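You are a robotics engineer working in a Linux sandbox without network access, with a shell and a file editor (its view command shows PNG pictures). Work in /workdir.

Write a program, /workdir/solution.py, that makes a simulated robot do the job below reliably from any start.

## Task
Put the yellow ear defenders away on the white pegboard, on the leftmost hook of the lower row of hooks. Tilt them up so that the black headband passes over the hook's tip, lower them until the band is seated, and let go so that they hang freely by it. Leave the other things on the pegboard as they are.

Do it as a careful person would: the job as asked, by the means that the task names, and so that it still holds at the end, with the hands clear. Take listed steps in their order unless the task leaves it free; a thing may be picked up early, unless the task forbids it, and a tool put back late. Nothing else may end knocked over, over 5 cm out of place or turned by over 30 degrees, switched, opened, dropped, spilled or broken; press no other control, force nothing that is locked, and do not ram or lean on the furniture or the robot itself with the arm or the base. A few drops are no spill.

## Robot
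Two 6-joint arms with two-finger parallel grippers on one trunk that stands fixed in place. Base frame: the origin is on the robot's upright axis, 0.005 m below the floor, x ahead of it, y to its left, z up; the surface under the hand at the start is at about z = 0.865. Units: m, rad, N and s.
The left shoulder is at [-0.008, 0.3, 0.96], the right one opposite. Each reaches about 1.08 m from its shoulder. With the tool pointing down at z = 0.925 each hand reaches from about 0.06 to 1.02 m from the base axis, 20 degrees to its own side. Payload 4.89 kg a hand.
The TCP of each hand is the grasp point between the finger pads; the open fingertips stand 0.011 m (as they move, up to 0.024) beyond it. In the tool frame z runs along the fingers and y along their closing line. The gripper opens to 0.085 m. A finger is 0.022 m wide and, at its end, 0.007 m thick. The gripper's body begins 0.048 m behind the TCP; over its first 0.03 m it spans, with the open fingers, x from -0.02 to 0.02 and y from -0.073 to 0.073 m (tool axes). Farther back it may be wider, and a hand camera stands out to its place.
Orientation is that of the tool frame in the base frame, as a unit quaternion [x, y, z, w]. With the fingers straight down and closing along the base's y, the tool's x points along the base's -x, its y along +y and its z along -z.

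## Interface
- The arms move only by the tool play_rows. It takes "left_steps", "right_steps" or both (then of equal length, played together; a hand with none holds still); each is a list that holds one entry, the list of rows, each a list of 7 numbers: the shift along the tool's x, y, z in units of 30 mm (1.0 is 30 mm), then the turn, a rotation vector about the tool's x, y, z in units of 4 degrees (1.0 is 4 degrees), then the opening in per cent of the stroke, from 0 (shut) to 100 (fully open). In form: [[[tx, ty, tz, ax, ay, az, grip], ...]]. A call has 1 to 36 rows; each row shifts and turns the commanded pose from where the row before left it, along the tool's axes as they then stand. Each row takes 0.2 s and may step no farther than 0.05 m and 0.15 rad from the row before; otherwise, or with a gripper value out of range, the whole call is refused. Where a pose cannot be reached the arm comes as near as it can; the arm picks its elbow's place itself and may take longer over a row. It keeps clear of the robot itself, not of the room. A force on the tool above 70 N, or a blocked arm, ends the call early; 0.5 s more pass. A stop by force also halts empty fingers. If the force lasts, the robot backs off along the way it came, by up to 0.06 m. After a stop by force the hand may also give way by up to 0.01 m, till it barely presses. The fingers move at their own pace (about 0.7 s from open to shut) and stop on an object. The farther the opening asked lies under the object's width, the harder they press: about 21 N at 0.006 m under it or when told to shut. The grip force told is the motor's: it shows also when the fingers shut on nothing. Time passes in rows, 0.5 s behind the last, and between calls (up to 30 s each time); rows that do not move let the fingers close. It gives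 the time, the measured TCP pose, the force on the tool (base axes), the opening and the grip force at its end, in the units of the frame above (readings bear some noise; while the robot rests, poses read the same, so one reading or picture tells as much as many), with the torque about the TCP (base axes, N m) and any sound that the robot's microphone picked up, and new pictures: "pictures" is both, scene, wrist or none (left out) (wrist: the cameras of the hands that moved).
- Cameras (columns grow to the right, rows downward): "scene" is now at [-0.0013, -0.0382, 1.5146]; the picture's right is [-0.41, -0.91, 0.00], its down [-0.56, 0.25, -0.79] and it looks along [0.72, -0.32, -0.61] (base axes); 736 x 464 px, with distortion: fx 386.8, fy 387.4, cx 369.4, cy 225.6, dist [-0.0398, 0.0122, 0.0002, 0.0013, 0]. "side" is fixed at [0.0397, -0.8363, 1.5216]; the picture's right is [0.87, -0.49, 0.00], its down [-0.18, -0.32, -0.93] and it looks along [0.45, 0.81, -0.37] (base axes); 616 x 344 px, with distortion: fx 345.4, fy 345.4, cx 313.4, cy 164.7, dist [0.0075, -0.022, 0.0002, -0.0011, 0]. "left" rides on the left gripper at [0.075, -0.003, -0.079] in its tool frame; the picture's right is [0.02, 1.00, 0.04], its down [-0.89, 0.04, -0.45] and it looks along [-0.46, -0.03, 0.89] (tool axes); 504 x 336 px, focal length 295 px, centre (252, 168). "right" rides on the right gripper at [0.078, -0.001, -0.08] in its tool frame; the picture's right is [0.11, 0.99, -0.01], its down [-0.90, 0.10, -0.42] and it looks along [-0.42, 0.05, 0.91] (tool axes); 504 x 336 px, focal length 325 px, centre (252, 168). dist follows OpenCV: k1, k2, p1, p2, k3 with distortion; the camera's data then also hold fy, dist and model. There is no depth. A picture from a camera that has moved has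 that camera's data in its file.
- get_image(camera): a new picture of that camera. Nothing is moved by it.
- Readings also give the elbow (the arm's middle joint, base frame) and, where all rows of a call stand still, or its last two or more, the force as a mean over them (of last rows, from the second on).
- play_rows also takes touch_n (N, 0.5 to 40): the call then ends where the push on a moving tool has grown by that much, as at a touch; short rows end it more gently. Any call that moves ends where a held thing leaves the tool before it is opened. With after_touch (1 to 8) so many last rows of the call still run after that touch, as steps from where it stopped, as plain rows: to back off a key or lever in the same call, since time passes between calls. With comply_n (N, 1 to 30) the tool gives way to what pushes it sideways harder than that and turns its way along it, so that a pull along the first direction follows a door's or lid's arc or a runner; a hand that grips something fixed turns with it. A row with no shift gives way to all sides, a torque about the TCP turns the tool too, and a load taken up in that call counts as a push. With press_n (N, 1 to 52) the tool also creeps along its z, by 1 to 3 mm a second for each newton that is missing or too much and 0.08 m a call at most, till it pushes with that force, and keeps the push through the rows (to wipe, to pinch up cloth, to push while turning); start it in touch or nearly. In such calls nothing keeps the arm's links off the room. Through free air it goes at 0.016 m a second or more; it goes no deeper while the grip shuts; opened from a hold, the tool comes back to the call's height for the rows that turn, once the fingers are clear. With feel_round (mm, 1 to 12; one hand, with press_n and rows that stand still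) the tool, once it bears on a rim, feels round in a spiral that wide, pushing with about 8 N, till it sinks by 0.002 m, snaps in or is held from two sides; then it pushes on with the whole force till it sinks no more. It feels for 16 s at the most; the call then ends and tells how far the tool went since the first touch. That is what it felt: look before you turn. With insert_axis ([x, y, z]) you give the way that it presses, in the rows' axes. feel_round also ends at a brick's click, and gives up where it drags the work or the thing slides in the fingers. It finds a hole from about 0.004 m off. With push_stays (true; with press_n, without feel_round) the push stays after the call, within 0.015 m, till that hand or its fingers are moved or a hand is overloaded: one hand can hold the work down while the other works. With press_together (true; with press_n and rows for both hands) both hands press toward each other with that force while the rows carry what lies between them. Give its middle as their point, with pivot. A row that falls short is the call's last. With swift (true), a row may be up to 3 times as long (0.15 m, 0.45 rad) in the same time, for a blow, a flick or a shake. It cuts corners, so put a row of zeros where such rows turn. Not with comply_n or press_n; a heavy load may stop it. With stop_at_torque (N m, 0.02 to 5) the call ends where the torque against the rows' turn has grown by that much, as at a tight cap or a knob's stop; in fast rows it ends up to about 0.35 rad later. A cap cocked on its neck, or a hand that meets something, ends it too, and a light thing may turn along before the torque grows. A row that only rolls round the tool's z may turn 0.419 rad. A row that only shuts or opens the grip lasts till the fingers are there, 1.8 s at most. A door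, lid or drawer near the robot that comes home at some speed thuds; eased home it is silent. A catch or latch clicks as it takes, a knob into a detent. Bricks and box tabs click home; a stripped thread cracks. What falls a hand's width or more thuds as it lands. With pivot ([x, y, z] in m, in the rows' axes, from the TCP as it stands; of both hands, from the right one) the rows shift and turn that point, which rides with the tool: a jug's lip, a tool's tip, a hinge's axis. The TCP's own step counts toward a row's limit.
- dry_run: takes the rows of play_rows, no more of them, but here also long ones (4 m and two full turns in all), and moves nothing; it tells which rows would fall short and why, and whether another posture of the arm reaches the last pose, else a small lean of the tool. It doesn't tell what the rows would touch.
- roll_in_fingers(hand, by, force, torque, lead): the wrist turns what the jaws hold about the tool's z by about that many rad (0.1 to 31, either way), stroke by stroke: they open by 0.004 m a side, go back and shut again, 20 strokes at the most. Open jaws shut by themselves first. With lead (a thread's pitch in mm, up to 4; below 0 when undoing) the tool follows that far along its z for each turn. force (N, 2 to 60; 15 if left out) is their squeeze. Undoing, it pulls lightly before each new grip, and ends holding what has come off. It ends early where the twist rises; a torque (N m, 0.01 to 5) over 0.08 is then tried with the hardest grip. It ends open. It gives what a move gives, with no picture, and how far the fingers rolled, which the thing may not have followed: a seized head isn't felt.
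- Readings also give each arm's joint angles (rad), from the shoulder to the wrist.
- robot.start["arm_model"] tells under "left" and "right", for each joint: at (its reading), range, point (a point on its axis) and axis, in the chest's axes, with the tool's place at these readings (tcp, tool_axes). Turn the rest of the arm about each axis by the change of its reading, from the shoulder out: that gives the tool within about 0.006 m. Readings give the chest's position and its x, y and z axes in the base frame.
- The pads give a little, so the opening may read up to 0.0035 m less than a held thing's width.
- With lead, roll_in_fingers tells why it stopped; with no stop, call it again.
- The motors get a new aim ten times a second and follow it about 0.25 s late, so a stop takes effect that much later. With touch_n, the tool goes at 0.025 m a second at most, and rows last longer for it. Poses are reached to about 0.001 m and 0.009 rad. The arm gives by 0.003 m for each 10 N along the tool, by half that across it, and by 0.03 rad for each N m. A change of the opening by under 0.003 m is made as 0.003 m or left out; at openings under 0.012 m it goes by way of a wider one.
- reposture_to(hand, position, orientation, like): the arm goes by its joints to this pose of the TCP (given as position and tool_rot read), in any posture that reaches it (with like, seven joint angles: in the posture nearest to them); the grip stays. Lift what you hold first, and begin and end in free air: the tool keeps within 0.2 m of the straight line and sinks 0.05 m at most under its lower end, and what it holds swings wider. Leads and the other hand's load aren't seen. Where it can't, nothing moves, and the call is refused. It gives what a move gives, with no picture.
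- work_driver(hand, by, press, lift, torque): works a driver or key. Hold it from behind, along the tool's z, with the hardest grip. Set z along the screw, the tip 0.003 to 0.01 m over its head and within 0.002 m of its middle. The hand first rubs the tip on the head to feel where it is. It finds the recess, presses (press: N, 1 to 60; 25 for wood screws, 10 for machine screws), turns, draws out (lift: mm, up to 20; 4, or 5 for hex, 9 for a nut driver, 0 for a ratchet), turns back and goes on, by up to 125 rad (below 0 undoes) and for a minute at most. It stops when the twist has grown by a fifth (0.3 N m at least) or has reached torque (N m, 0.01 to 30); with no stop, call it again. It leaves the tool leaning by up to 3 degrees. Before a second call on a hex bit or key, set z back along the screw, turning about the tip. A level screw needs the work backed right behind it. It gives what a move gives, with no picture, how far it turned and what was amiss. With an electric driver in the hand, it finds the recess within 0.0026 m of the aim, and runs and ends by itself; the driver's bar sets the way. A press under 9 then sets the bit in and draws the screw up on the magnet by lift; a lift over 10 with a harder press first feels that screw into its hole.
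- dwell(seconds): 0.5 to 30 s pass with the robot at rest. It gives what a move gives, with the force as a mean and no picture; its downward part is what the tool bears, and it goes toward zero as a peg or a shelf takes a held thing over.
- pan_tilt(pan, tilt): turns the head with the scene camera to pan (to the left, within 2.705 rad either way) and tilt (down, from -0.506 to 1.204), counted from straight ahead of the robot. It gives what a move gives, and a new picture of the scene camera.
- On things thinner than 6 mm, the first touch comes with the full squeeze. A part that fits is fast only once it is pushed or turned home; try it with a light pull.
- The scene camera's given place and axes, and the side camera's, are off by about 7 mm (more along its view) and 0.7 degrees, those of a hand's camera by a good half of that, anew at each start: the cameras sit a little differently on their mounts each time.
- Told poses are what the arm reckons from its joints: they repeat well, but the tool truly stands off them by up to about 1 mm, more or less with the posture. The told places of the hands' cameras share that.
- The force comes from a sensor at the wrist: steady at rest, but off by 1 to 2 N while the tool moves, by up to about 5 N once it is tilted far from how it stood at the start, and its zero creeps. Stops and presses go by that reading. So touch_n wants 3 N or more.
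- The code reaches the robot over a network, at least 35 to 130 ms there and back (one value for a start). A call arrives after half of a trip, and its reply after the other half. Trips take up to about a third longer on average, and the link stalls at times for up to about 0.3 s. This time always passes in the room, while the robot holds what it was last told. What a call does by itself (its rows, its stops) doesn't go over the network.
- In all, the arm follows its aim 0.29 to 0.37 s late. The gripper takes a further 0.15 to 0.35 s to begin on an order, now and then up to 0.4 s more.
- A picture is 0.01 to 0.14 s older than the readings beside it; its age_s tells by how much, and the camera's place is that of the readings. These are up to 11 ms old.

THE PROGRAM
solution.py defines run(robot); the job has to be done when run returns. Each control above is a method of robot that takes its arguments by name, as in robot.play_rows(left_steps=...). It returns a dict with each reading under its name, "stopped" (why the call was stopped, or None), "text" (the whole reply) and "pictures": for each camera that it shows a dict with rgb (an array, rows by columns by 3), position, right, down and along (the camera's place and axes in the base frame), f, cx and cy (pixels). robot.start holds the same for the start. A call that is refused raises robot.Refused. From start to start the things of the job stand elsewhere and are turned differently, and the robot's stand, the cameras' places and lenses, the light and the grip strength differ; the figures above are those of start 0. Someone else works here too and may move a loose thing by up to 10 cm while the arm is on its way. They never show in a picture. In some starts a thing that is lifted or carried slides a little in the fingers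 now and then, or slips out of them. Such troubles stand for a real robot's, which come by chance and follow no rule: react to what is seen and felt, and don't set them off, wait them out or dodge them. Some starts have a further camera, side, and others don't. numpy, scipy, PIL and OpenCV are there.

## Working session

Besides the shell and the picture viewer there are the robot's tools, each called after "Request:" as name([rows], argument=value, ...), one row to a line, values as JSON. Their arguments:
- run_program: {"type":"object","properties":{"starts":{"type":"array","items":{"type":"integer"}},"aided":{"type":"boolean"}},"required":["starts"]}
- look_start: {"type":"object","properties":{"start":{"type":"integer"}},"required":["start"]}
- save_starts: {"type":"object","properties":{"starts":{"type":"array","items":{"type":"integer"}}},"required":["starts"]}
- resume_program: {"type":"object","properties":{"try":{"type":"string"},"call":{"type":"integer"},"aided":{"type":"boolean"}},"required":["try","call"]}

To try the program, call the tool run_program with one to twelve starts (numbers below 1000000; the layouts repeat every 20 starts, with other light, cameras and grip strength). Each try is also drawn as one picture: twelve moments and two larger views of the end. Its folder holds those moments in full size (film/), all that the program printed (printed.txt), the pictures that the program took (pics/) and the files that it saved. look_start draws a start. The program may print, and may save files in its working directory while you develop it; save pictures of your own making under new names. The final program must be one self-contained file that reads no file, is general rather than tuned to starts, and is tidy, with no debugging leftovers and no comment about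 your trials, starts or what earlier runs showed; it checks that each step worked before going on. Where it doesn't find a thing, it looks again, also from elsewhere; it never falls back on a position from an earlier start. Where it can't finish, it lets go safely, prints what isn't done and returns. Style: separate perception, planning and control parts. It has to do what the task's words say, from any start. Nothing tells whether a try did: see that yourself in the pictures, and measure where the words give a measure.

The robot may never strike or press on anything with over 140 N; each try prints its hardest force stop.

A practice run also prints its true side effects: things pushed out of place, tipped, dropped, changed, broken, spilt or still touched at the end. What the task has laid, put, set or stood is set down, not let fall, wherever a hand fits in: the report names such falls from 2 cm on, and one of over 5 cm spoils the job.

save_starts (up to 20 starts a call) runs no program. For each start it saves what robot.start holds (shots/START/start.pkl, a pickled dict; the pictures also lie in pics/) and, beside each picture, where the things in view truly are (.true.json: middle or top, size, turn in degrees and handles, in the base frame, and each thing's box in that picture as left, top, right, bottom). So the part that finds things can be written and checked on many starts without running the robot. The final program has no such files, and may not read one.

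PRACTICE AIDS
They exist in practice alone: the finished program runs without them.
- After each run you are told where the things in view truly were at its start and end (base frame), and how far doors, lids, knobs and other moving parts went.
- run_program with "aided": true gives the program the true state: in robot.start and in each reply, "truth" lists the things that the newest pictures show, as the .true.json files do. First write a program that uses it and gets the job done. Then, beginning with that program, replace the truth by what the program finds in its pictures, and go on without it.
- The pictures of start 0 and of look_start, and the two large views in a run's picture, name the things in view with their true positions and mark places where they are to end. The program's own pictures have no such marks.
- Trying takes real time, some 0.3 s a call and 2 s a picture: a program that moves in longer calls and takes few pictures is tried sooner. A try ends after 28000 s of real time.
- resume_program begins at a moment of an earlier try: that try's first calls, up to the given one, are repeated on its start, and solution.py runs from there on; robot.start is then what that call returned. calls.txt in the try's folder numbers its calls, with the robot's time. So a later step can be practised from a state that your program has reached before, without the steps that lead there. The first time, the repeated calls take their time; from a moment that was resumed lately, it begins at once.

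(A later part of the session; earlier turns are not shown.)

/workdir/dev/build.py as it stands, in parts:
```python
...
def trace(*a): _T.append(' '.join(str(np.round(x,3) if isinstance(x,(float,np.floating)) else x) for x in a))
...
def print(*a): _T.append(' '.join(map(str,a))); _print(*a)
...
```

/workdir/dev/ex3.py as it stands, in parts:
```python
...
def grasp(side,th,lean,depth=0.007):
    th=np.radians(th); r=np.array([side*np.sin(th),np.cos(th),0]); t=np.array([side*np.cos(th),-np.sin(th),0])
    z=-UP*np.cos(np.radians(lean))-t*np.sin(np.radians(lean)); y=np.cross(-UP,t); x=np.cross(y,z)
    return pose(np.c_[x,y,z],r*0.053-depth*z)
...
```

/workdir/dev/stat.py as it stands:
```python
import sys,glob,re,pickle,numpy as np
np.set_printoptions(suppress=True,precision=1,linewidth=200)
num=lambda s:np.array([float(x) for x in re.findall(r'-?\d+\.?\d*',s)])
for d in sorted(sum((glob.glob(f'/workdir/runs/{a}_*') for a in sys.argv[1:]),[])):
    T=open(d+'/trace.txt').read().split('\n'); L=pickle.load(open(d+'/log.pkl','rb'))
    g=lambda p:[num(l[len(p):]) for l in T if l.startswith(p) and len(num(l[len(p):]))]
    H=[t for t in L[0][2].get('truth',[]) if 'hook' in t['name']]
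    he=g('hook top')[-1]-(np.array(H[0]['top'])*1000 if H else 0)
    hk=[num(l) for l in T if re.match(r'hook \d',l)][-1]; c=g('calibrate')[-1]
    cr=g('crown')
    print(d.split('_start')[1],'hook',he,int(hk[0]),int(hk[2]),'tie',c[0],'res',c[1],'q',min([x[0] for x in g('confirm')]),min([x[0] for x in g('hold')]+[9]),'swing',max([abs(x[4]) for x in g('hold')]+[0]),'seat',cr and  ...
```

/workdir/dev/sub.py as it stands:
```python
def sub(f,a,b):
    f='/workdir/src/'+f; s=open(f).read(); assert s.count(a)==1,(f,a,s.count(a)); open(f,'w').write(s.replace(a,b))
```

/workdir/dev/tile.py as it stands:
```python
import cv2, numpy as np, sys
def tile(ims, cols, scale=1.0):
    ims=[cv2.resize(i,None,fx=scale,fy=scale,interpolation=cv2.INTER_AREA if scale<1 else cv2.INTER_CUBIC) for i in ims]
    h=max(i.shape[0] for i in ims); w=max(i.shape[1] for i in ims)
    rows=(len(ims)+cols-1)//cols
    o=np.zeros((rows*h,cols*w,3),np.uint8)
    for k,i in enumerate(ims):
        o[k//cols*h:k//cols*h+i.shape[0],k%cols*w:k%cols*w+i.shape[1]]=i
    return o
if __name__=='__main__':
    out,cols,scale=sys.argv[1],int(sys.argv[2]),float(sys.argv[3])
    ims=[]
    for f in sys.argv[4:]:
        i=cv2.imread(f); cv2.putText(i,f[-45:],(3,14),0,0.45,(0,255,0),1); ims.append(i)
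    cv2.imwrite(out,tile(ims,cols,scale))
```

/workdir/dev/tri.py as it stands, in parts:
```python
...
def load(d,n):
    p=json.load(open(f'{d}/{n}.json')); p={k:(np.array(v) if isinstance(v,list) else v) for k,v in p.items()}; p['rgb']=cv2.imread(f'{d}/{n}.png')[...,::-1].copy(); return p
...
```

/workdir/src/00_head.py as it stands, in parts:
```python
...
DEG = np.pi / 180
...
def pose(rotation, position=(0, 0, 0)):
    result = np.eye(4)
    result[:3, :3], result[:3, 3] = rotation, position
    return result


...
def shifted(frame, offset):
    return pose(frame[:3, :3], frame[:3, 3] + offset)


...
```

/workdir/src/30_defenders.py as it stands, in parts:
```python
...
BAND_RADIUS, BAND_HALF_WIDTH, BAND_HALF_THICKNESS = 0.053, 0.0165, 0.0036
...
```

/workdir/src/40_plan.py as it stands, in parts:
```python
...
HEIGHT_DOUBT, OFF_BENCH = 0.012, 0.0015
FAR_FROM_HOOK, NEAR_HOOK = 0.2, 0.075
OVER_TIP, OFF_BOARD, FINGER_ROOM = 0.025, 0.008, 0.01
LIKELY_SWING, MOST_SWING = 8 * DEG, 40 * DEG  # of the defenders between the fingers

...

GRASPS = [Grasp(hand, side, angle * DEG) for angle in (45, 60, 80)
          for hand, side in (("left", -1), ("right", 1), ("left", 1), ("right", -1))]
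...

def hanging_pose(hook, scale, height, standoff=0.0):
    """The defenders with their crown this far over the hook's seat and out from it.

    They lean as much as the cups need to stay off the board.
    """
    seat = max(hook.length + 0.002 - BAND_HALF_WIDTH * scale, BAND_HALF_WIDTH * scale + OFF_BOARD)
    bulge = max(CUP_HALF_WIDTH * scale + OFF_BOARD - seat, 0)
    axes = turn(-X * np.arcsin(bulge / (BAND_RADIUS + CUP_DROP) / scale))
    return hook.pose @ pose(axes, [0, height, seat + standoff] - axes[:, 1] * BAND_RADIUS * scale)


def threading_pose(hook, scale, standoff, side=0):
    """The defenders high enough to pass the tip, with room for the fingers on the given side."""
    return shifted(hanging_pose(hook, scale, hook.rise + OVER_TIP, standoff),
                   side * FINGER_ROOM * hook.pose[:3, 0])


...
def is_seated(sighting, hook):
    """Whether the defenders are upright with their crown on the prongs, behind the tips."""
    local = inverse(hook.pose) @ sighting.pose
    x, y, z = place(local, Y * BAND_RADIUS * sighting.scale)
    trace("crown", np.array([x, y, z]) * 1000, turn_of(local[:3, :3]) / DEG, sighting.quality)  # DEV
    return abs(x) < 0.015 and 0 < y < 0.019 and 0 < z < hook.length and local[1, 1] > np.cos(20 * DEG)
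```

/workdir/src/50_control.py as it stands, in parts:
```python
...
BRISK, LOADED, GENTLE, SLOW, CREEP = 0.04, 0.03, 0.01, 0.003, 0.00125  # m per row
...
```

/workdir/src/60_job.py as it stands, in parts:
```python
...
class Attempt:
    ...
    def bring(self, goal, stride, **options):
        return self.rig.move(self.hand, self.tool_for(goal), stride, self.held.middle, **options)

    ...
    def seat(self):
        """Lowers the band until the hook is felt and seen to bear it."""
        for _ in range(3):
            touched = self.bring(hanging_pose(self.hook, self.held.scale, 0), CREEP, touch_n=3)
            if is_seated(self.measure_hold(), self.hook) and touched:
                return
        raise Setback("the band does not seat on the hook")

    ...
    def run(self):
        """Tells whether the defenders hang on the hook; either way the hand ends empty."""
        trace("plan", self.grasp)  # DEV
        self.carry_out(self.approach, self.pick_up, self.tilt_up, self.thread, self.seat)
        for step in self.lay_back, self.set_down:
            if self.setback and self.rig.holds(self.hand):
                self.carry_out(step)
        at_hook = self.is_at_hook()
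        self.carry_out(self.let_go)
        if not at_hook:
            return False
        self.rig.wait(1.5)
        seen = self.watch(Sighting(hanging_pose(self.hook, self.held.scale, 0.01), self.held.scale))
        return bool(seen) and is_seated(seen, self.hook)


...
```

View /workdir/dev/a.png

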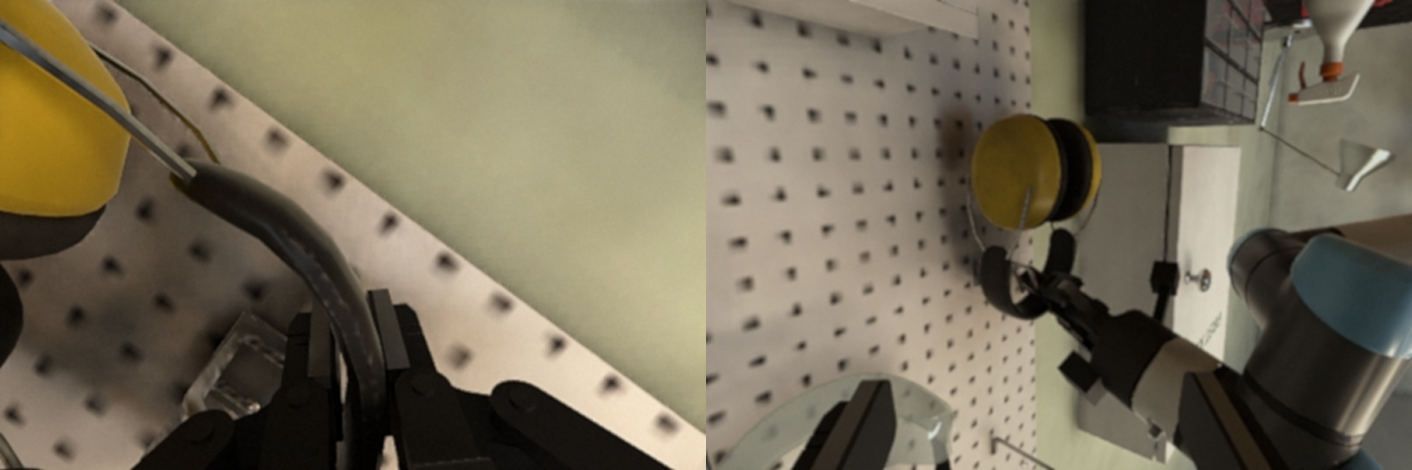

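```bash
cd /workdir && python - <<'E'
import pickle,numpy as np,glob
np.set_printoptions(suppress=True,precision=1,linewidth=200)
from scipy.spatial.transform import Rotation as R
L=pickle.load(open('runs/018_start20/log.pkl','rb'))
for i,(n,k,o) in enumerate(L):
    if n=='get_image' and 36<i<60:
        E=[t for t in o['truth'] if 'ear' in t['name']]
        if not E: continue
        E=E[0]; M=R.from_quat(o['left_tool_rot']).as_matrix(); p=np.array(o['left_position'])
        print(i,k['camera'],'tcp',p*1000,'crown',np.array(E['handles'][0])*1000,'in tool',(E['handles'][0]-p)@M*1000,'centre',(E['centre']-p)@M*1000,E['tilt'],E['yaw'])
print(E); print([t for t in L[0][2]['truth'] if 'hook' in t['name']])
E
```

```text
37 left tcp [ 372.4 -183.9  891.9] crown [ 414. -178.  882.] in tool [-38.2 -14.7  13.8] centre [ 24.2 -80.9  -4.9] 0 -14.0
44 left tcp [ 716.    56.7 1350.7] crown [ 706.   28. 1365.] in tool [-31.  -11.   -6.7] centre [ 30.9 -80.3   3.3] 110 -109.0
45 right tcp [ 716.    56.7 1350.7] crown [ 706.   28. 1365.] in tool [-31.  -11.   -6.7] centre [ 30.9 -80.3   3.3] 110 -109.0
47 left tcp [ 845.    57.  1357.2] crown [ 844.   25. 1370.] in tool [-30.3 -11.3 -12. ] centre [ 30.9 -80.6  -0.4] 92 -91.0
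48 right tcp [ 845.    57.  1357.2] crown [ 843.   26. 1370.] in tool [-29.2 -10.7 -12.7] centre [ 31.1 -81.   -4.6] 91 -90.0
50 left tcp [ 847.6   59.2 1354.5] crown [ 845.   28. 1369.] in tool [-29.7  -9.9 -14.4] centre [ 31.  -79.8  -7.4] 90 -87.0
51 right tcp [ 847.6   59.2 1354.5] crown [ 845.   28. 1369.] in tool [-29.7  -9.9 -14.4] centre [ 31.  -79.8  -7.4] 90 -87.0
53 left tcp [ 851.1   60.3 1354.5] crown [ 846.   28. 1368.] in tool [-30.1 -11.  -14.9] centre [ 31.5 -80.3  -8.1] 93 -90.0
54 right tcp [ 851.1   60.3 1354.5] crown [ 846.   28. 1368.] in tool [-30.1 -11.  -14.9] centre [ 31.5 -80.3  -8.1] 93 -90.0
56 left tcp [ 910.3   57.9 1355.7] crown [ 905.   26. 1369.] in tool [-29.8 -11.2 -14.4] centre [ 31.2 -81.   -7.3] 93 -91.0
57 right tcp [ 910.3   57.9 1355.7] crown [ 905.   26. 1369.] in tool [-29.8 -11.2 -14.4] centre [ 31.2 -81.   -7.3] 93 -91.0
59 left tcp [ 910.2   57.4 1355.1] crown [ 905.   26. 1369.] in tool [-29.9 -10.3 -14.4] centre [ 31.1 -80.4  -8.1] 93 -91.0
{'name': 'ear defenders', 'centre': [0.885, 0.027, 1.278], 'size': [0.126, 0.191, 0.082], 'yaw': -91.0, 'tilt': 93, 'foot_top_z': [1.18, 1.376], 'handles': [[0.905, 0.026, 1.369]]}
[{'name': 'bottom left pegboard hook', 'top': [0.918, 0.017, 1.327], 'size': [0.006, 0.025], 'yaw': -90.0}]
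```

```bash
cd /workdir/dev && python - <<'E'
from sub import sub
P='40_plan.py'; J='60_job.py'
sub(P,'''OVER_TIP, OFF_BOARD, FINGER_ROOM = 0.025, 0.008, 0.01
''','''OVER_TIP, OFF_BOARD = 0.014, 0.008
SEAT_HEIGHT = 0.012  # of the band's crown over the middle of the prongs
''')
sub(P,'(45, 60, 80)','(50, 65, 80)')
sub(P,'''def hanging_pose(hook, scale, height, standoff=0.0):
    """The defenders with their crown this far over the hook's seat and out from it.

    They lean as much as the cups need to stay off the board.
    """''','''def hanging_pose(hook, scale, height=0.0, standoff=0.0, side=0):
    """The defenders this far over their seat on the hook and out from it.

    They lean as much as the cups need to stay off the board, and come down at
    a slant from the side they are held by, which keeps the fingers off the hook.
    """''')
sub(P,'''    return hook.pose @ pose(axes, [0, height, seat + standoff] - axes[:, 1] * BAND_RADIUS * scale)
''','''    crown = np.array([side * height / 2, SEAT_HEIGHT + height, seat + standoff])
    return hook.pose @ pose(axes, crown - axes[:, 1] * BAND_RADIUS * scale)
''')
sub(P,'''    """The defenders high enough to pass the tip, with room for the fingers on the given side."""
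    return shifted(hanging_pose(hook, scale, hook.rise + OVER_TIP, standoff),
                   side * FINGER_ROOM * hook.pose[:3, 0])
''','''    return hanging_pose(hook, scale, hook.rise + OVER_TIP, standoff, side)
''')
sub(P,'0 < y < 0.019','abs(y - SEAT_HEIGHT) < 0.008')
sub(P,'''    return abs(x) < 0.015 and abs(y - SEAT_HEIGHT) < 0.008 and 0 < z < hook.length and local[1, 1] > np.cos(20 * DEG)''','''    return (abs(x) < 0.015 and abs(y - SEAT_HEIGHT) < 0.008 and 0 < z < hook.length
            and local[1, 1] > np.cos(20 * DEG))''')
sub(J,'''        for _ in range(3):
            touched = self.bring(hanging_pose(self.hook, self.held.scale, 0), CREEP, touch_n=3)
''','''        goal = hanging_pose(self.hook, self.held.scale, -HEIGHT_DOUBT, side=self.grasp.side)
        for _ in range(3):
            touched = self.bring(goal, CREEP, touch_n=3)
''')
sub(J,'hanging_pose(self.hook, self.held.scale, 0.01)','hanging_pose(self.hook, self.held.scale)')
E
cd ..; python dev/build.py; python -c "import solution"
```

```text
(no output)
```

Request:
run_program(starts=[22,23,24,25,26,27,28,29,30,31,32,33])

```text
start 22: the program ran to its end; ended at 130 s after 78 calls; force stops 0; side effects: none; picture: runs/019_start22/film.png
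truly, at the start (base frame, m): ear defenders middle [0.347, 0.013, 0.911], turned 135.0 degrees; bottom left pegboard hook top [0.935, 0.036, 1.332], turned -88.0 degrees
truly, at the end (base frame, m): ear defenders middle [0.923, 0.038, 1.248], turned -88.0 degrees; bottom left pegboard hook top [0.935, 0.036, 1.332], turned -88.0 degrees
truly, parts that move: parts scale tare button slides from 0 (shut) to 2 (open) mm: -0 at the start, -0 to -0 on the way, -0 at the end; top right small parts cabinet drawer slides from 0 (shut) to 125 (open) mm: 0 at the start, 0 to 0 on the way, 0 at the end; second right small parts cabinet drawer slides from 0 (shut) to 125 (open) mm: 0 at the start, 0 to 0 on the way, 0 at the end; third right small parts cabinet drawer slides from 0 (shut) to 125 (open) mm: 0 at the start, 0 to 0 on the way, 0 at the end; first aid cabinet door turns from 0 (shut) to 105 (open) degrees: 0 at the start, 0 to 0 on the way, 0 at the end; top middle small parts cabinet drawer slides from 0 (shut) to 125 (open) mm: 0 at the start, 0 to 0 on the way, 0 at the end; second middle small parts cabinet drawer slides from 0 (shut) to 125 (open) mm: 0 at the start, 0 to 0 on the way, 0 at the end; bottom right small parts cabinet drawer slides from 0 (shut) to 125 (open) mm: 0 at the start, 0 to 0 on the way, 0 at the end
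Setback: the ear defenders are not where they were seen.
Done: the ear defenders hang by their band on the hook.

start 23: the program ran to its end; ended at 98 s after 65 calls; force stops 0; side effects: none; picture: runs/019_start23/film.png
truly, at the start (base frame, m): ear defenders middle [0.374, 0.004, 0.906], turned -145.0 degrees; bottom left pegboard hook top [0.937, 0.083, 1.327], turned -86.0 degrees
truly, at the end (base frame, m): ear defenders middle [0.925, 0.084, 1.243], turned -86.0 degrees; bottom left pegboard hook top [0.937, 0.083, 1.327], turned -86.0 degrees
truly, parts that move: parts scale tare button slides from 0 (shut) to 2 (open) mm: -0 at the start, -0 to -0 on the way, -0 at the end; top right small parts cabinet drawer slides from 0 (shut) to 125 (open) mm: 0 at the start, 0 to 0 on the way, 0 at the end; second right small parts cabinet drawer slides from 0 (shut) to 125 (open) mm: 0 at the start, 0 to 0 on the way, 0 at the end; first aid cabinet door turns from 0 (shut) to 105 (open) degrees: 0 at the start, 0 to 0 on the way, 0 at the end; top middle small parts cabinet drawer slides from 0 (shut) to 125 (open) mm: 0 at the start, 0 to 0 on the way, 0 at the end; third right small parts cabinet drawer slides from 0 (shut) to 125 (open) mm: 0 at the start, 0 to 0 on the way, 0 at the end; second middle small parts cabinet drawer slides from 0 (shut) to 125 (open) mm: 0 at the start, 0 to 0 on the way, 0 at the end; bottom right small parts cabinet drawer slides from 0 (shut) to 125 (open) mm: 0 at the start, 0 to 0 on the way, 0 at the end
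Done: the ear defenders hang by their band on the hook.

start 24: the program ran to its end; ended at 126 s after 78 calls; force stops 0; side effects: none; picture: runs/019_start24/film.png
truly, at the start (base frame, m): ear defenders middle [0.362, -0.062, 0.906], turned -2.0 degrees; bottom left pegboard hook top [0.969, 0.177, 1.327], turned -85.0 degrees
truly, at the end (base frame, m): ear defenders middle [0.956, 0.181, 1.243], turned -84.0 degrees; bottom left pegboard hook top [0.969, 0.177, 1.327], turned -85.0 degrees
truly, parts that move: parts scale tare button slides from 0 (shut) to 2 (open) mm: -0 at the start, -0 to -0 on the way, -0 at the end; top right small parts cabinet drawer slides from 0 (shut) to 125 (open) mm: 0 at the start, 0 to 0 on the way, 0 at the end; second right small parts cabinet drawer slides from 0 (shut) to 125 (open) mm: 0 at the start, 0 to 0 on the way, 0 at the end; first aid cabinet door turns from 0 (shut) to 105 (open) degrees: 0 at the start, 0 to 0 on the way, 0 at the end; top middle small parts cabinet drawer slides from 0 (shut) to 125 (open) mm: 0 at the start, 0 to 0 on the way, 0 at the end; third right small parts cabinet drawer slides from 0 (shut) to 125 (open) mm: 0 at the start, 0 to 0 on the way, 0 at the end; second middle small parts cabinet drawer slides from 0 (shut) to 125 (open) mm: 0 at the start, 0 to 0 on the way, 0 at the end; bottom right small parts cabinet drawer slides from 0 (shut) to 125 (open) mm: 0 at the start, 0 to 0 on the way, 0 at the end
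Setback: the ear defenders are not where they were seen.
Done: the ear defenders hang by their band on the hook.

start 25: the program ran to its end; ended at 105 s after 68 calls; force stops 0; side effects: none; picture: runs/019_start25/film.png
truly, at the start (base frame, m): ear defenders middle [0.349, -0.167, 0.904], turned -77.0 degrees; bottom left pegboard hook top [0.963, 0.223, 1.325], turned -86.0 degrees
truly, at the end (base frame, m): ear defenders middle [0.951, 0.225, 1.241], turned -87.0 degrees; bottom left pegboard hook top [0.963, 0.223, 1.325], turned -86.0 degrees
truly, parts that move: parts scale tare button slides from 0 (shut) to 2 (open) mm: -0 at the start, -0 to -0 on the way, -0 at the end; top right small parts cabinet drawer slides from 0 (shut) to 125 (open) mm: 0 at the start, 0 to 0 on the way, 0 at the end; second right small parts cabinet drawer slides from 0 (shut) to 125 (open) mm: 0 at the start, 0 to 0 on the way, 0 at the end; first aid cabinet door turns from 0 (shut) to 105 (open) degrees: 0 at the start, 0 to 0 on the way, 0 at the end; top middle small parts cabinet drawer slides from 0 (shut) to 125 (open) mm: 0 at the start, 0 to 0 on the way, 0 at the end; third right small parts cabinet drawer slides from 0 (shut) to 125 (open) mm: 0 at the start, 0 to 0 on the way, 0 at the end; second middle small parts cabinet drawer slides from 0 (shut) to 125 (open) mm: 0 at the start, 0 to 0 on the way, 0 at the end; bottom right small parts cabinet drawer slides from 0 (shut) to 125 (open) mm: 0 at the start, 0 to 0 on the way, 0 at the end
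Done: the ear defenders hang by their band on the hook.

start 26: the program ran to its end; ended at 102 s after 65 calls; force stops 0; side effects: none; picture: runs/019_start26/film.png
truly, at the start (base frame, m): ear defenders middle [0.286, 0.148, 0.896], turned 169.0 degrees; bottom left pegboard hook top [0.919, 0.075, 1.317], turned -89.0 degrees
truly, at the end (base frame, m): ear defenders middle [0.906, 0.076, 1.233], turned -90.0 degrees; bottom left pegboard hook top [0.919, 0.075, 1.317], turned -89.0 degrees
truly, parts that move: parts scale tare button slides from 0 (shut) to 2 (open) mm: -0 at the start, -0 to -0 on the way, -0 at the end; top right small parts cabinet drawer slides from 0 (shut) to 125 (open) mm: 0 at the start, 0 to 0 on the way, 0 at the end; second right small parts cabinet drawer slides from 0 (shut) to 125 (open) mm: 0 at the start, 0 to 0 on the way, 0 at the end; third right small parts cabinet drawer slides from 0 (shut) to 125 (open) mm: 0 at the start, 0 to 0 on the way, 0 at the end; first aid cabinet door turns from 0 (shut) to 105 (open) degrees: 0 at the start, 0 to 0 on the way, 0 at the end; top middle small parts cabinet drawer slides from 0 (shut) to 125 (open) mm: 0 at the start, 0 to 0 on the way, 0 at the end; second middle small parts cabinet drawer slides from 0 (shut) to 125 (open) mm: 0 at the start, 0 to 0 on the way, 0 at the end; bottom right small parts cabinet drawer slides from 0 (shut) to 125 (open) mm: 0 at the start, 0 to 0 on the way, 0 at the end
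Done: the ear defenders hang by their band on the hook.

start 27: the program ran to its end; ended at 105 s after 65 calls; force stops 0; side effects: none; picture: runs/019_start27/film.png
truly, at the start (base frame, m): ear defenders middle [0.366, -0.168, 0.9], turned 30.0 degrees; bottom left pegboard hook top [0.971, 0.103, 1.321], turned -95.0 degrees
truly, at the end (base frame, m): ear defenders middle [0.959, 0.105, 1.237], turned -95.0 degrees; bottom left pegboard hook top [0.971, 0.103, 1.321], turned -95.0 degrees
truly, parts that move: parts scale tare button slides from 0 (shut) to 2 (open) mm: -0 at the start, -0 to -0 on the way, -0 at the end; top right small parts cabinet drawer slides from 0 (shut) to 125 (open) mm: 0 at the start, 0 to 0 on the way, 0 at the end; second right small parts cabinet drawer slides from 0 (shut) to 125 (open) mm: 0 at the start, 0 to 0 on the way, 0 at the end; third right small parts cabinet drawer slides from 0 (shut) to 125 (open) mm: 0 at the start, 0 to 0 on the way, 0 at the end; first aid cabinet door turns from 0 (shut) to 105 (open) degrees: 0 at the start, 0 to 0 on the way, 0 at the end; top middle small parts cabinet drawer slides from 0 (shut) to 125 (open) mm: 0 at the start, 0 to 0 on the way, 0 at the end; second middle small parts cabinet drawer slides from 0 (shut) to 125 (open) mm: 0 at the start, 0 to 0 on the way, 0 at the end; bottom right small parts cabinet drawer slides from 0 (shut) to 125 (open) mm: 0 at the start, 0 to 0 on the way, 0 at the end
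Done: the ear defenders hang by their band on the hook.

start 28: the program ran to its end; ended at 108 s after 65 calls; force stops 0; side effects: none; picture: runs/019_start28/film.png
truly, at the start (base frame, m): ear defenders middle [0.308, 0.068, 0.908], turned 11.0 degrees; bottom left pegboard hook top [0.936, 0.033, 1.329], turned -89.0 degrees
truly, at the end (base frame, m): ear defenders middle [0.924, 0.034, 1.245], turned -90.0 degrees; bottom left pegboard hook top [0.936, 0.033, 1.329], turned -89.0 degrees
truly, parts that move: parts scale tare button slides from 0 (shut) to 2 (open) mm: -0 at the start, -0 to -0 on the way, -0 at the end; top right small parts cabinet drawer slides from 0 (shut) to 125 (open) mm: 0 at the start, 0 to 0 on the way, 0 at the end; second right small parts cabinet drawer slides from 0 (shut) to 125 (open) mm: 0 at the start, 0 to 0 on the way, 0 at the end; first aid cabinet door turns from 0 (shut) to 105 (open) degrees: 0 at the start, 0 to 0 on the way, 0 at the end; top middle small parts cabinet drawer slides from 0 (shut) to 125 (open) mm: 0 at the start, 0 to 0 on the way, 0 at the end; third right small parts cabinet drawer slides from 0 (shut) to 125 (open) mm: 0 at the start, 0 to 0 on the way, 0 at the end; second middle small parts cabinet drawer slides from 0 (shut) to 125 (open) mm: 0 at the start, 0 to 0 on the way, 0 at the end; bottom right small parts cabinet drawer slides from 0 (shut) to 125 (open) mm: 0 at the start, 0 to 0 on the way, 0 at the end
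Done: the ear defenders hang by their band on the hook.

start 29: the program ran to its end; ended at 109 s after 65 calls; force stops 0; side effects: none; picture: runs/019_start29/film.png
truly, at the start (base frame, m): ear defenders middle [0.353, -0.045, 0.893], turned 108.0 degrees; bottom left pegboard hook top [0.974, 0.03, 1.314], turned -87.0 degrees
truly, at the end (base frame, m): ear defenders middle [0.962, 0.031, 1.23], turned -88.0 degrees; bottom left pegboard hook top [0.974, 0.03, 1.314], turned -87.0 degrees
truly, parts that move: parts scale tare button slides from 0 (shut) to 2 (open) mm: -0 at the start, -0 to -0 on the way, -0 at the end; top right small parts cabinet drawer slides from 0 (shut) to 125 (open) mm: 0 at the start, 0 to 0 on the way, 0 at the end; second right small parts cabinet drawer slides from 0 (shut) to 125 (open) mm: 0 at the start, 0 to 0 on the way, 0 at the end; first aid cabinet door turns from 0 (shut) to 105 (open) degrees: 0 at the start, 0 to 0 on the way, 0 at the end; top middle small parts cabinet drawer slides from 0 (shut) to 125 (open) mm: 0 at the start, 0 to 0 on the way, 0 at the end; third right small parts cabinet drawer slides from 0 (shut) to 125 (open) mm: 0 at the start, 0 to 0 on the way, 0 at the end; second middle small parts cabinet drawer slides from 0 (shut) to 125 (open) mm: 0 at the start, 0 to 0 on the way, 0 at the end; bottom right small parts cabinet drawer slides from 0 (shut) to 125 (open) mm: 0 at the start, 0 to 0 on the way, 0 at the end
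Done: the ear defenders hang by their band on the hook.

start 30: the program ran to its end; ended at 107 s after 65 calls; force stops 0; side effects: none; picture: runs/019_start30/film.png
truly, at the start (base frame, m): ear defenders middle [0.334, 0.075, 0.892], turned 98.0 degrees; bottom left pegboard hook top [0.928, -0.004, 1.312], turned -91.0 degrees
truly, at the end (base frame, m): ear defenders middle [0.917, 0.0, 1.228], turned -91.0 degrees; bottom left pegboard hook top [0.928, -0.004, 1.312], turned -91.0 degrees
truly, parts that move: parts scale tare button slides from 0 (shut) to 2 (open) mm: -0 at the start, -0 to -0 on the way, -0 at the end; top right small parts cabinet drawer slides from 0 (shut) to 125 (open) mm: 0 at the start, 0 to 0 on the way, 0 at the end; second right small parts cabinet drawer slides from 0 (shut) to 125 (open) mm: 0 at the start, 0 to 0 on the way, 0 at the end; third right small parts cabinet drawer slides from 0 (shut) to 125 (open) mm: 0 at the start, 0 to 0 on the way, 0 at the end; first aid cabinet door turns from 0 (shut) to 105 (open) degrees: 0 at the start, 0 to 0 on the way, 0 at the end; top middle small parts cabinet drawer slides from 0 (shut) to 125 (open) mm: 0 at the start, 0 to 0 on the way, 0 at the end; second middle small parts cabinet drawer slides from 0 (shut) to 125 (open) mm: 0 at the start, 0 to 0 on the way, 0 at the end; spray bottle trigger turns from 0 (shut) to 20 (open) degrees: -0 at the start, -0 to -0 on the way, -0 at the end
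Done: the ear defenders hang by their band on the hook.

start 31: the program ran to its end; ended at 100 s after 65 calls; force stops 0; side effects: none; picture: runs/019_start31/film.png
truly, at the start (base frame, m): ear defenders middle [0.302, 0.103, 0.893], turned -117.0 degrees; bottom left pegboard hook top [0.94, 0.149, 1.314], turned -84.0 degrees
truly, at the end (base frame, m): ear defenders middle [0.927, 0.15, 1.23], turned -84.0 degrees; bottom left pegboard hook top [0.94, 0.149, 1.314], turned -84.0 degrees
truly, parts that move: parts scale tare button slides from 0 (shut) to 2 (open) mm: -0 at the start, -0 to -0 on the way, -0 at the end; top right small parts cabinet drawer slides from 0 (shut) to 125 (open) mm: 0 at the start, 0 to 0 on the way, 0 at the end; second right small parts cabinet drawer slides from 0 (shut) to 125 (open) mm: 0 at the start, 0 to 0 on the way, 0 at the end; first aid cabinet door turns from 0 (shut) to 105 (open) degrees: 0 at the start, 0 to 0 on the way, 0 at the end; top middle small parts cabinet drawer slides from 0 (shut) to 125 (open) mm: 0 at the start, 0 to 0 on the way, 0 at the end; third right small parts cabinet drawer slides from 0 (shut) to 125 (open) mm: 0 at the start, 0 to 0 on the way, 0 at the end; second middle small parts cabinet drawer slides from 0 (shut) to 125 (open) mm: 0 at the start, 0 to 0 on the way, 0 at the end; bottom right small parts cabinet drawer slides from 0 (shut) to 125 (open) mm: 0 at the start, 0 to 0 on the way, 0 at the end
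Done: the ear defenders hang by their band on the hook.

start 32: the program ran to its end; ended at 200 s after 114 calls; force stops 0; side effects: none; picture: runs/019_start32/film.png
truly, at the start (base frame, m): ear defenders middle [0.393, -0.142, 0.893], turned 122.0 degrees; bottom left pegboard hook top [0.942, 0.038, 1.314], turned -89.0 degrees
truly, at the end (base frame, m): ear defenders middle [0.931, 0.042, 1.23], turned -89.0 degrees; bottom left pegboard hook top [0.942, 0.038, 1.314], turned -89.0 degrees
truly, parts that move: parts scale tare button slides from 0 (shut) to 2 (open) mm: -0 at the start, -0 to -0 on the way, -0 at the end; top right small parts cabinet drawer slides from 0 (shut) to 125 (open) mm: 0 at the start, 0 to 0 on the way, 0 at the end; second right small parts cabinet drawer slides from 0 (shut) to 125 (open) mm: 0 at the start, 0 to 0 on the way, 0 at the end; third right small parts cabinet drawer slides from 0 (shut) to 125 (open) mm: 0 at the start, 0 to 0 on the way, 0 at the end; first aid cabinet door turns from 0 (shut) to 105 (open) degrees: 0 at the start, 0 to 0 on the way, 0 at the end; top middle small parts cabinet drawer slides from 0 (shut) to 125 (open) mm: 0 at the start, 0 to 0 on the way, 0 at the end; second middle small parts cabinet drawer slides from 0 (shut) to 125 (open) mm: 0 at the start, 0 to 0 on the way, 0 at the end; bottom right small parts cabinet drawer slides from 0 (shut) to 125 (open) mm: 0 at the start, 0 to 0 on the way, 0 at the end
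Setback: the band does not seat on the hook.
Setback: the left hand cannot reach [0.34, -0.21, 1.0].
Done: the ear defenders hang by their band on the hook.

start 33: the program ran to its end; ended at 129 s after 79 calls; force stops 0; side effects: none; picture: runs/019_start33/film.png
truly, at the start (base frame, m): ear defenders middle [0.377, -0.216, 0.898], turned -11.0 degrees; bottom left pegboard hook top [0.922, -0.015, 1.319], turned -92.0 degrees
truly, at the end (base frame, m): ear defenders middle [0.91, -0.012, 1.235], turned -92.0 degrees; bottom left pegboard hook top [0.922, -0.015, 1.319], turned -92.0 degrees
truly, parts that move: parts scale tare button slides from 0 (shut) to 2 (open) mm: -0 at the start, -0 to -0 on the way, -0 at the end; top right small parts cabinet drawer slides from 0 (shut) to 125 (open) mm: 0 at the start, 0 to 0 on the way, 0 at the end; second right small parts cabinet drawer slides from 0 (shut) to 125 (open) mm: 0 at the start, 0 to 0 on the way, 0 at the end; first aid cabinet door turns from 0 (shut) to 105 (open) degrees: 0 at the start, 0 to 0 on the way, 0 at the end; top middle small parts cabinet drawer slides from 0 (shut) to 125 (open) mm: 0 at the start, 0 to 0 on the way, 0 at the end; third right small parts cabinet drawer slides from 0 (shut) to 125 (open) mm: 0 at the start, 0 to 0 on the way, 0 at the end; second middle small parts cabinet drawer slides from 0 (shut) to 125 (open) mm: 0 at the start, 0 to 0 on the way, 0 at the end; bottom right small parts cabinet drawer slides from 0 (shut) to 125 (open) mm: 0 at the start, 0 to 0 on the way, 0 at the end
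Setback: the ear defenders are not where they were seen.
Done: the ear defenders hang by their band on the hook.
```

```bash
cd /workdir && python dev/stat.py 019 | cut -d' ' -f1,5- | cut -c1-150; sed -n '/^plan/,$p' runs/019_start32/trace.txt | grep -v "dry\|get_image\|confirm" | sed -n 6,48p | cut -c1-125
```

```text
22   34.5 1329.1] 2 42 tie 0.099 res 0.248 q 0.81 0.927 swing 8.8 seat [ 0.5 13.9 26.9] end [ 2.8 12.2 29.4 -3.2] 0.91
23   83.  1327.4] 2 44 tie 0.095 res 0.158 q 0.87 0.892 swing 12.7 seat [ 1.  12.9 30. ] end [ 1.8 11.1 30.1 -3. ] 0.925
24  175.7 1326.2] 2 42 tie 0.116 res 0.236 q 0.82 0.909 swing 19.5 seat [-3.7 20.  26.1] end [ 4.1 10.1 31.5 -6.4] 0.903
25  224.1 1325.6] 2 44 tie 0.16 res 0.159 q 0.91 0.886 swing 5.9 seat [ 0.9 12.4 27.5] end [ 3.5 10.7 30.  -3.2] 0.925
26   73.7 1317.9] 2 46 tie 0.075 res 0.278 q 0.87 0.927 swing 1.5 seat [ 1.3 12.8 31.7] end [ 2.5 11.  31.6 -1. ] 0.935
27  103.4 1321.4] 2 46 tie 0.042 res 0.15 q 0.86 0.848 swing 4.1 seat [ 0.2 14.2 31.7] end [ 1.6 12.9 30.9 -1.2] 0.856
28    32.1 1328.1] 2 42 tie 0.159 res 0.212 q 0.75 0.76 swing 0.4 seat [-0.4 16.1 27.3] end [ 3.1 13.7 29.3 -3.4] 0.815
29   30.6 1314.3] 2 44 tie 0.072 res 0.198 q 0.83 0.807 swing 8.2 seat [ 0.8 13.2 28.5] end [ 1.6 11.5 30.3 -2.3] 0.914
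30   -4.3 1312. ] 2 42 tie 0.15 res 0.143 q 0.88 0.925 swing 7.0 seat [ 4.2 12.4 28.8] end [ 4.2 11.5 29.2 -4.9] 0.948
31  148.7 1312.9] 2 48 tie 0.156 res 0.33 q 0.9 0.781 swing 16.3 seat [-2.4 14.1 31.7] end [ 2.  11.  31.8 -1.9] 0.773
32   36.6 1313.2] 2 42 tie 0.144 res 0.185 q 0.78 0.887 swing 21.1 seat [ 1.8 13.8 26.7] end [ 4.1 11.1 28.3 -6.5] 0.92
33  -16.  1319. ] 2 46 tie 0.066 res 0.21 q 0.85 0.874 swing 0.5 seat [ 0.8 12.6 30.6] end [ 2.9 11.1 30.6 -4.8] 0.942
  [35] play_rows 56.3 left 8 [0.3541, -0.2151, 0.8777] F[0.2, 0.1, 1.5] w0.0341 stopped in row 7 (left hand): the force on th
touch -0.669
  [36] play_rows 57.1 left 1 [0.3543, -0.2152, 0.8788] F[0.6, -0.5, -0.1] w0.0341 
  [38] play_rows 59.4 left 3 [0.3546, -0.2151, 0.8789] F[0.3, -0.7, 0.4] w0.0113 
  [39] play_rows 60.9 left 4 [0.3545, -0.2154, 0.9993] F[0.7, -0.4, -2.2] w0.0113 
  [40] play_rows 67.7 left 30 [0.4681, -0.0974, 1.0136] F[-0.4, -0.6, -2.1] w0.0113 
  [41] play_rows 71.6 left 16 [0.7376, 0.0768, 1.3354] F[-1.8, 0.5, -3.0] w0.0113 
  [43] play_rows 75.5 right 15 [0.7498, -0.1865, 1.2657] F[-0.1, 1.0, 0.6] w0.0852 
hold 0.887 [-1.6  1.7 -3.2] [ 21.1 -20.9   8.8]
  [46] play_rows 78.6 left 6 [0.8613, 0.0823, 1.3445] F[-1.5, 0.2, -2.4] w0.0113 
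hold 0.947 [ 0.3 -0.3 -1. ] [-1.   0.  -0.4]
  [49] play_rows 82.9 left 3 [0.9338, 0.0847, 1.3441] F[-1.7, 0.3, 0.0] w0.0113 stopped in row 3 (left hand): the force on th
hold 0.942 [-0.4  0.   0.3] [ 0.4 -0.   0. ]
  [52] play_rows 84.2 left 36 [0.9332, 0.0845, 1.3436] F[-3.2, 0.1, -1.8] w0.0113 stopped in row 3 (left hand): the force on 
hold 0.948 [ 0.3  0.2 -0.2] [-0.1 -0.   0. ]
crown [-16.9  45.2  29.5] [-9.1 -0.2 -0.2] 0.948
  [55] play_rows 85.5 left 36 [0.9335, 0.0846, 1.3438] F[-1.7, 0.5, -0.1] w0.0113 stopped in row 3 (left hand): the force on 
hold 0.942 [0.1 0.  0.3] [ 0.1 -0.1 -0.1]
crown [-16.9  45.6  29.5] [-8.9 -0.  -0.2] 0.942
  [58] play_rows 87.0 left 36 [0.9335, 0.0846, 1.3438] F[-1.9, 1.0, -0.4] w0.0113 stopped in row 3 (left hand): the force on 
hold 0.941 [-0.  -0.  -0.1] [-0.1  0.1  0.1]
crown [-17.   45.6  29.4] [-8.9 -0.1 -0.1] 0.941
Setback: the band does not seat on the hook.
  [61] dwell 89.3 {'seconds': 1.5}
  [62] play_rows 90.2 left 1 [0.9335, 0.0846, 1.3438] F[-1.8, 0.9, -0.7] w0.0113 
  [63] play_rows 98.9 left 20 [0.7365, 0.0656, 1.3422] F[-0.6, 0.7, -2.6] w0.0113 
  [64] play_rows 103.0 left 16 [0.475, -0.1106, 1.0176] F[1.7, -0.8, -1.3] w0.0113 
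  [65] play_rows 108.2 left 30 [0.4052, -0.2269, 1.0239] F[0.2, 0.5, -1.7] w0.0113 
short left 0.069 0.815
  [66] play_rows 109.1 left 10 [0.4053, -0.2267, 1.0237] F[-0.1, 0.0, -1.8] w0.0113 
short left 0.069 0.818
Setback: the left hand cannot reach [0.34, -0.21, 1.0].
  [67] dwell 111.1 {'seconds': 1.5}
  [68] play_rows 119.1 left 36 [0.4053, -0.2253, 0.9149] F[-0.2, 0.4, -1.7] w0.0113 
  [69] play_rows 120.6 left 17 [0.4049, -0.2257, 0.9084] F[-0.1, 0.1, -1.6] w0.0113 stopped in row 5 (left hand): the force o
  [70] play_rows 122.3 left 3 [0.4048, -0.2249, 0.9087] F[0.2, -0.8, 0.1] w0.0245 
  [71] play_rows 124.4 left 7 [0.3893, -0.2295, 0.9669] F[0.4, 0.3, -0.3] w0.0245 
no visit left [ 371.1 -235.2 1034.3]
  [74] play_rows 130.1 left 24 [0.3324, 0.601, 1.3758] F[0.8, -0.4, -0.5] w0.0852 
  [76] play_rows 134.2 right 16 [0.3292, -0.5986, 1.3801] F[0.2, -0.3, 0.1] w0.0852 
  [77] pan_tilt 135.3 {'pan': 0, 'tilt': 0.85}
found [ 386.  -143.1  877. ] 1.0
plan Grasp(hand='right', side=1, angle=0.8726646259971648)
```

```bash
cd /workdir && cat > dev/pic.py <<'E'
import pickle,numpy as np,cv2,sys
from tile import tile
ims=[]
for a in sys.argv[3:]:
    d,i=a.split(':'); L=pickle.load(open(f'/workdir/runs/{d}/log.pkl','rb')); j=int(i)
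    c=L[j][1].get('camera','scene'); ims.append(np.ascontiguousarray(np.array(L[j][2]['pictures'][c]['rgb'],np.uint8)[...,::-1]))
    ims[-1]=(255*(ims[-1]/255)**0.6).astype(np.uint8)
cv2.imwrite('/workdir/dev/a.png',tile(ims,int(sys.argv[1]),float(sys.argv[2])))
E
cd dev; python pic.py 2 1.6 019_start32:50 019_start32:51; python - <<'E'
import pickle
L=pickle.load(open('/workdir/runs/019_start32/log.pkl','rb'))
for i in 46,49,52,55,58,61,63: print(i,L[i][2]['left_contact_force'],L[i][2]['left_moment'],L[i][2]['left_tool_rot'])
E
```

```text
46 [-1.5, 0.2, -2.4] [0.04, -0.21, -0.01] [0.256, 0.787, 0.316, 0.464]
49 [-1.7, 0.3, 0.0] [-0.04, -0.1, -0.02] [0.252, 0.785, 0.32, 0.466]
52 [-3.2, 0.1, -1.8] [0.04, -0.16, -0.03] [0.254, 0.785, 0.32, 0.466]
55 [-1.7, 0.5, -0.1] [-0.03, -0.15, 0.0] [0.252, 0.785, 0.32, 0.466]
58 [-1.9, 1.0, -0.4] [-0.01, -0.13, -0.05] [0.253, 0.785, 0.32, 0.467]
61 [-1.8, 0.7, -0.5] [-0.02, -0.15, -0.03] [0.252, 0.785, 0.32, 0.466]
63 [-0.6, 0.7, -2.6] [0.05, -0.17, -0.04] [0.253, 0.784, 0.321, 0.467]
```

View /workdir/dev/a.png

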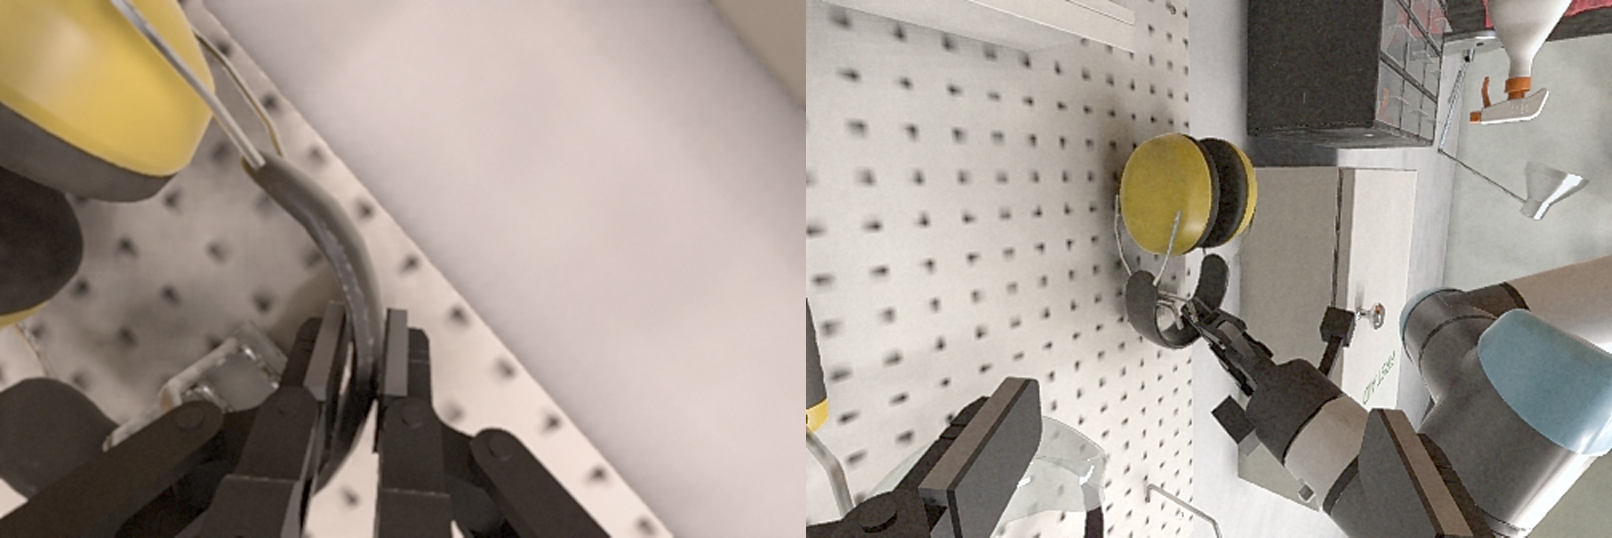

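```bash
cd /workdir && cat > dev/swing.py <<'E'
import sys,glob,re,pickle,numpy as np
np.set_printoptions(suppress=True,precision=0,linewidth=200)
num=lambda s:np.array([float(x) for x in re.findall(r'-?\d+\.?\d*',s)])
for d in sorted(sum((glob.glob(f'/workdir/runs/{a}_*') for a in sys.argv[1:]),[])):
    T=open(d+'/trace.txt').read().split('\n'); L=pickle.load(open(d+'/log.pkl','rb'))
    F=max(max(o[-1].get('left_grasp_force',0),o[-1].get('right_grasp_force',0)) for o in L)
    H=[num(l[4:]) for l in T if l.startswith('hold')]
    W=[]
    for i,(n,k,o) in enumerate(L):
        if n=='play_rows':
            h=[x[:-6] for x in k if x.endswith('_steps')][0]
            if k[h+'_steps'][0][0]==[0]*7: W.append([round(x[2][h+'_width']*1000,1) for x in L[i:i+4]])
    print(d.split('/')[-1],round(F),W,[h[1:] for h in H if np.linalg.norm(h[4:])>2 or np.linalg.norm(h[1:4])>4])
E
python dev/swing.py 007 018 019 | sed 's/array//g'; sed -n '/^plan/,$p' runs/019_start24/trace.txt | grep -v "dry\|get_image\|confirm" | tail -18 | cut -c1-125
```

```text
007_start10 33 [[10.3, 10.3, 10.3, 10.3]] []
007_start11 31 [[10.3, 10.3, 10.3, 10.3]] []
007_start12 42 [[10.4, 10.4, 10.4, 10.4]] []
007_start13 29 [[10.4, 10.4, 10.4, 10.4]] [([-2.,  1.,  0., -0., -1.,  2.])]
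007_start14 0 [] []
007_start15 29 [[10.3, 10.3, 10.3, 10.3]] [([-6.,  1.,  2., -0.,  0.,  2.])]
007_start16 23 [[10.4, 10.4, 10.4, 10.4]] []
007_start17 44 [[10.0, 10.0, 10.0, 10.0]] [([ 0.,  2.,  5.,  3.,  0., -2.])]
007_start18 27 [[10.4, 10.4, 10.4, 10.4]] []
007_start19 40 [[10.5, 10.5, 10.5, 10.5]] []
007_start20 41 [[10.4, 0.0, 0.0, 24.0], [10.4, 10.4, 10.4, 10.4]] [([ 2.,  1., -2.,  9., -1.,  0.])]
007_start21 33 [[10.5, 0.0, 0.0, 23.9], [10.5, 10.5, 10.5, 10.5]] []
018_start0 21 [[10.4, 10.4, 10.4, 10.4]] [([-0.,  2., -2.,  9.,  9., -3.]), ([ 0., -1.,  5.,  1.,  2.,  1.])]
018_start14 42 [[10.5, 10.5, 0.0, 0.0], [10.5, 10.5, 10.5, 10.0]] [([ 1., -2., 10., 12., 11.,  1.])]
018_start16 23 [[11.2, 11.2, 11.2, 11.2]] [([ 1.,  3., -2.,  2., -0.,  4.])]
018_start2 38 [[11.2, 11.2, 11.2, 11.2]] [([-1.,  2.,  4.,  2., -2.,  3.])]
018_start20 41 [[11.2, 11.2, 11.2, 11.2], [10.4, 10.4, 10.0, 10.0]] [([ -5.,  -3.,   2.,  19., -20.,   4.]), ([ 1.,  0.,  4., -3.,  3.,  0.]), ([ 1.,  1., -2.,  8.,  8.,  3.])]
018_start21 33 [[10.5, 10.5, 10.5, 10.5]] [([-1.,  2.,  1.,  4.,  3., -2.])]
019_start22 34 [[11.1, 11.1, 11.1, 11.1]] [([-2.,  3.,  2.,  9., -9.,  8.])]
019_start23 23 [[11.3, 11.7, 11.7, 11.7]] [([  2.,   6.,  -8.,  13., -11.,   8.])]
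019_start24 37 [[11.5, 17.5, 11.2, 11.2]] [([  2.,   4.,  -5.,  20., -19.,   8.])]
019_start25 45 [[11.6, 11.6, 11.6, 11.2]] [([-1.,  4.,  6.,  6., -5.,  8.]), ([-1., -1.,  4.,  1., -2., -0.])]
019_start26 29 [[11.2, 11.2, 11.2, 11.2]] [([ 2.,  5.,  1.,  2., -1.,  8.])]
019_start27 43 [[11.2, 11.2, 11.2, 11.2]] [([-0.,  5.,  3.,  4., -3.,  8.])]
019_start28 36 [[11.2, 11.2, 11.2, 11.2]] [([-0.,  6.,  2.,  0., -0.,  7.])]
019_start29 40 [[11.6, 11.6, 11.3, 11.3]] [([-0.,  5.,  2.,  8., -8.,  7.])]
019_start30 21 [[11.6, 11.1, 11.1, 11.1]] [([-0.,  4., -1.,  7., -3.,  3.]), ([-0., -1., -2.,  2., -0., -4.])]
019_start31 44 [[11.5, 11.5, 11.5, 11.1]] [([ -1.,   2.,  -1.,  16., -16.,   9.])]
019_start32 30 [[11.3, 11.3, 11.3, 11.3], [10.1, 10.1, 10.1, 10.1]] [([ -2.,   2.,  -3.,  21., -21.,   9.]), ([ 1.,  2., -1.,  4.,  3., -2.])]
019_start33 43 [[10.0, 10.0, 10.0, 10.0]] [([-1.,  1., -1.,  0.,  1., -2.])]
  [54] play_rows 92.6 left 19 [0.7647, 0.1975, 1.3475] F[-1.4, 3.0, 2.4] w0.0112 
  [56] play_rows 97.2 right 19 [0.7917, -0.0505, 1.2772] F[-1.0, 2.7, -2.5] w0.0853 
hold 0.934 [ 1.7  4.  -5.4] [ 19.5 -19.4   8. ]
  [59] play_rows 100.4 left 6 [0.8814, 0.2168, 1.3555] F[-0.8, 2.3, 1.5] w0.0112 
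hold 0.928 [-0.4 -0.2  0.8] [-0.2  0.4 -0.5]
  [62] play_rows 104.3 left 3 [0.9556, 0.2269, 1.3538] F[-0.4, 1.9, 1.2] w0.0112 
hold 0.917 [ 0.6  0.5 -0. ] [ 0.2 -0.3 -0.2]
  [65] play_rows 110.0 left 36 [0.9584, 0.2135, 1.3298] F[-1.9, 3.7, 0.7] w0.0112 stopped in row 25 (left hand): the force on
hold 0.909 [-0.  -0.1 -0.1] [-0.1 -0.1  0. ]
crown [-3.7 20.  26.1] [-8.9 -0.  -0.3] 0.909
  [68] play_rows 111.8 left 3 [0.9581, 0.2144, 1.3305] F[-2.0, 5.0, 2.9] w0.0232 
  [69] play_rows 114.0 left 7 [0.9052, 0.195, 1.3504] F[-0.7, 3.4, 4.0] w0.0235 
  [71] play_rows 115.2 left 2 [0.843, 0.1737, 1.3744] F[0.1, 2.7, 4.2] w0.0235 
  [72] dwell 117.2 {'seconds': 1.5}
crown [ 4.1 10.1 31.5] [-3.7  1.3 -6.4] 0.903
  [76] play_rows 121.5 left 17 [0.3293, 0.5981, 1.3783] F[0.0, -0.4, 0.1] w0.0853 
  [78] play_rows 126.3 right 19 [0.3295, -0.5999, 1.3794] F[-0.4, 0.2, 0.2] w0.0853 
Done: the ear defenders hang by their band on the hook.
```

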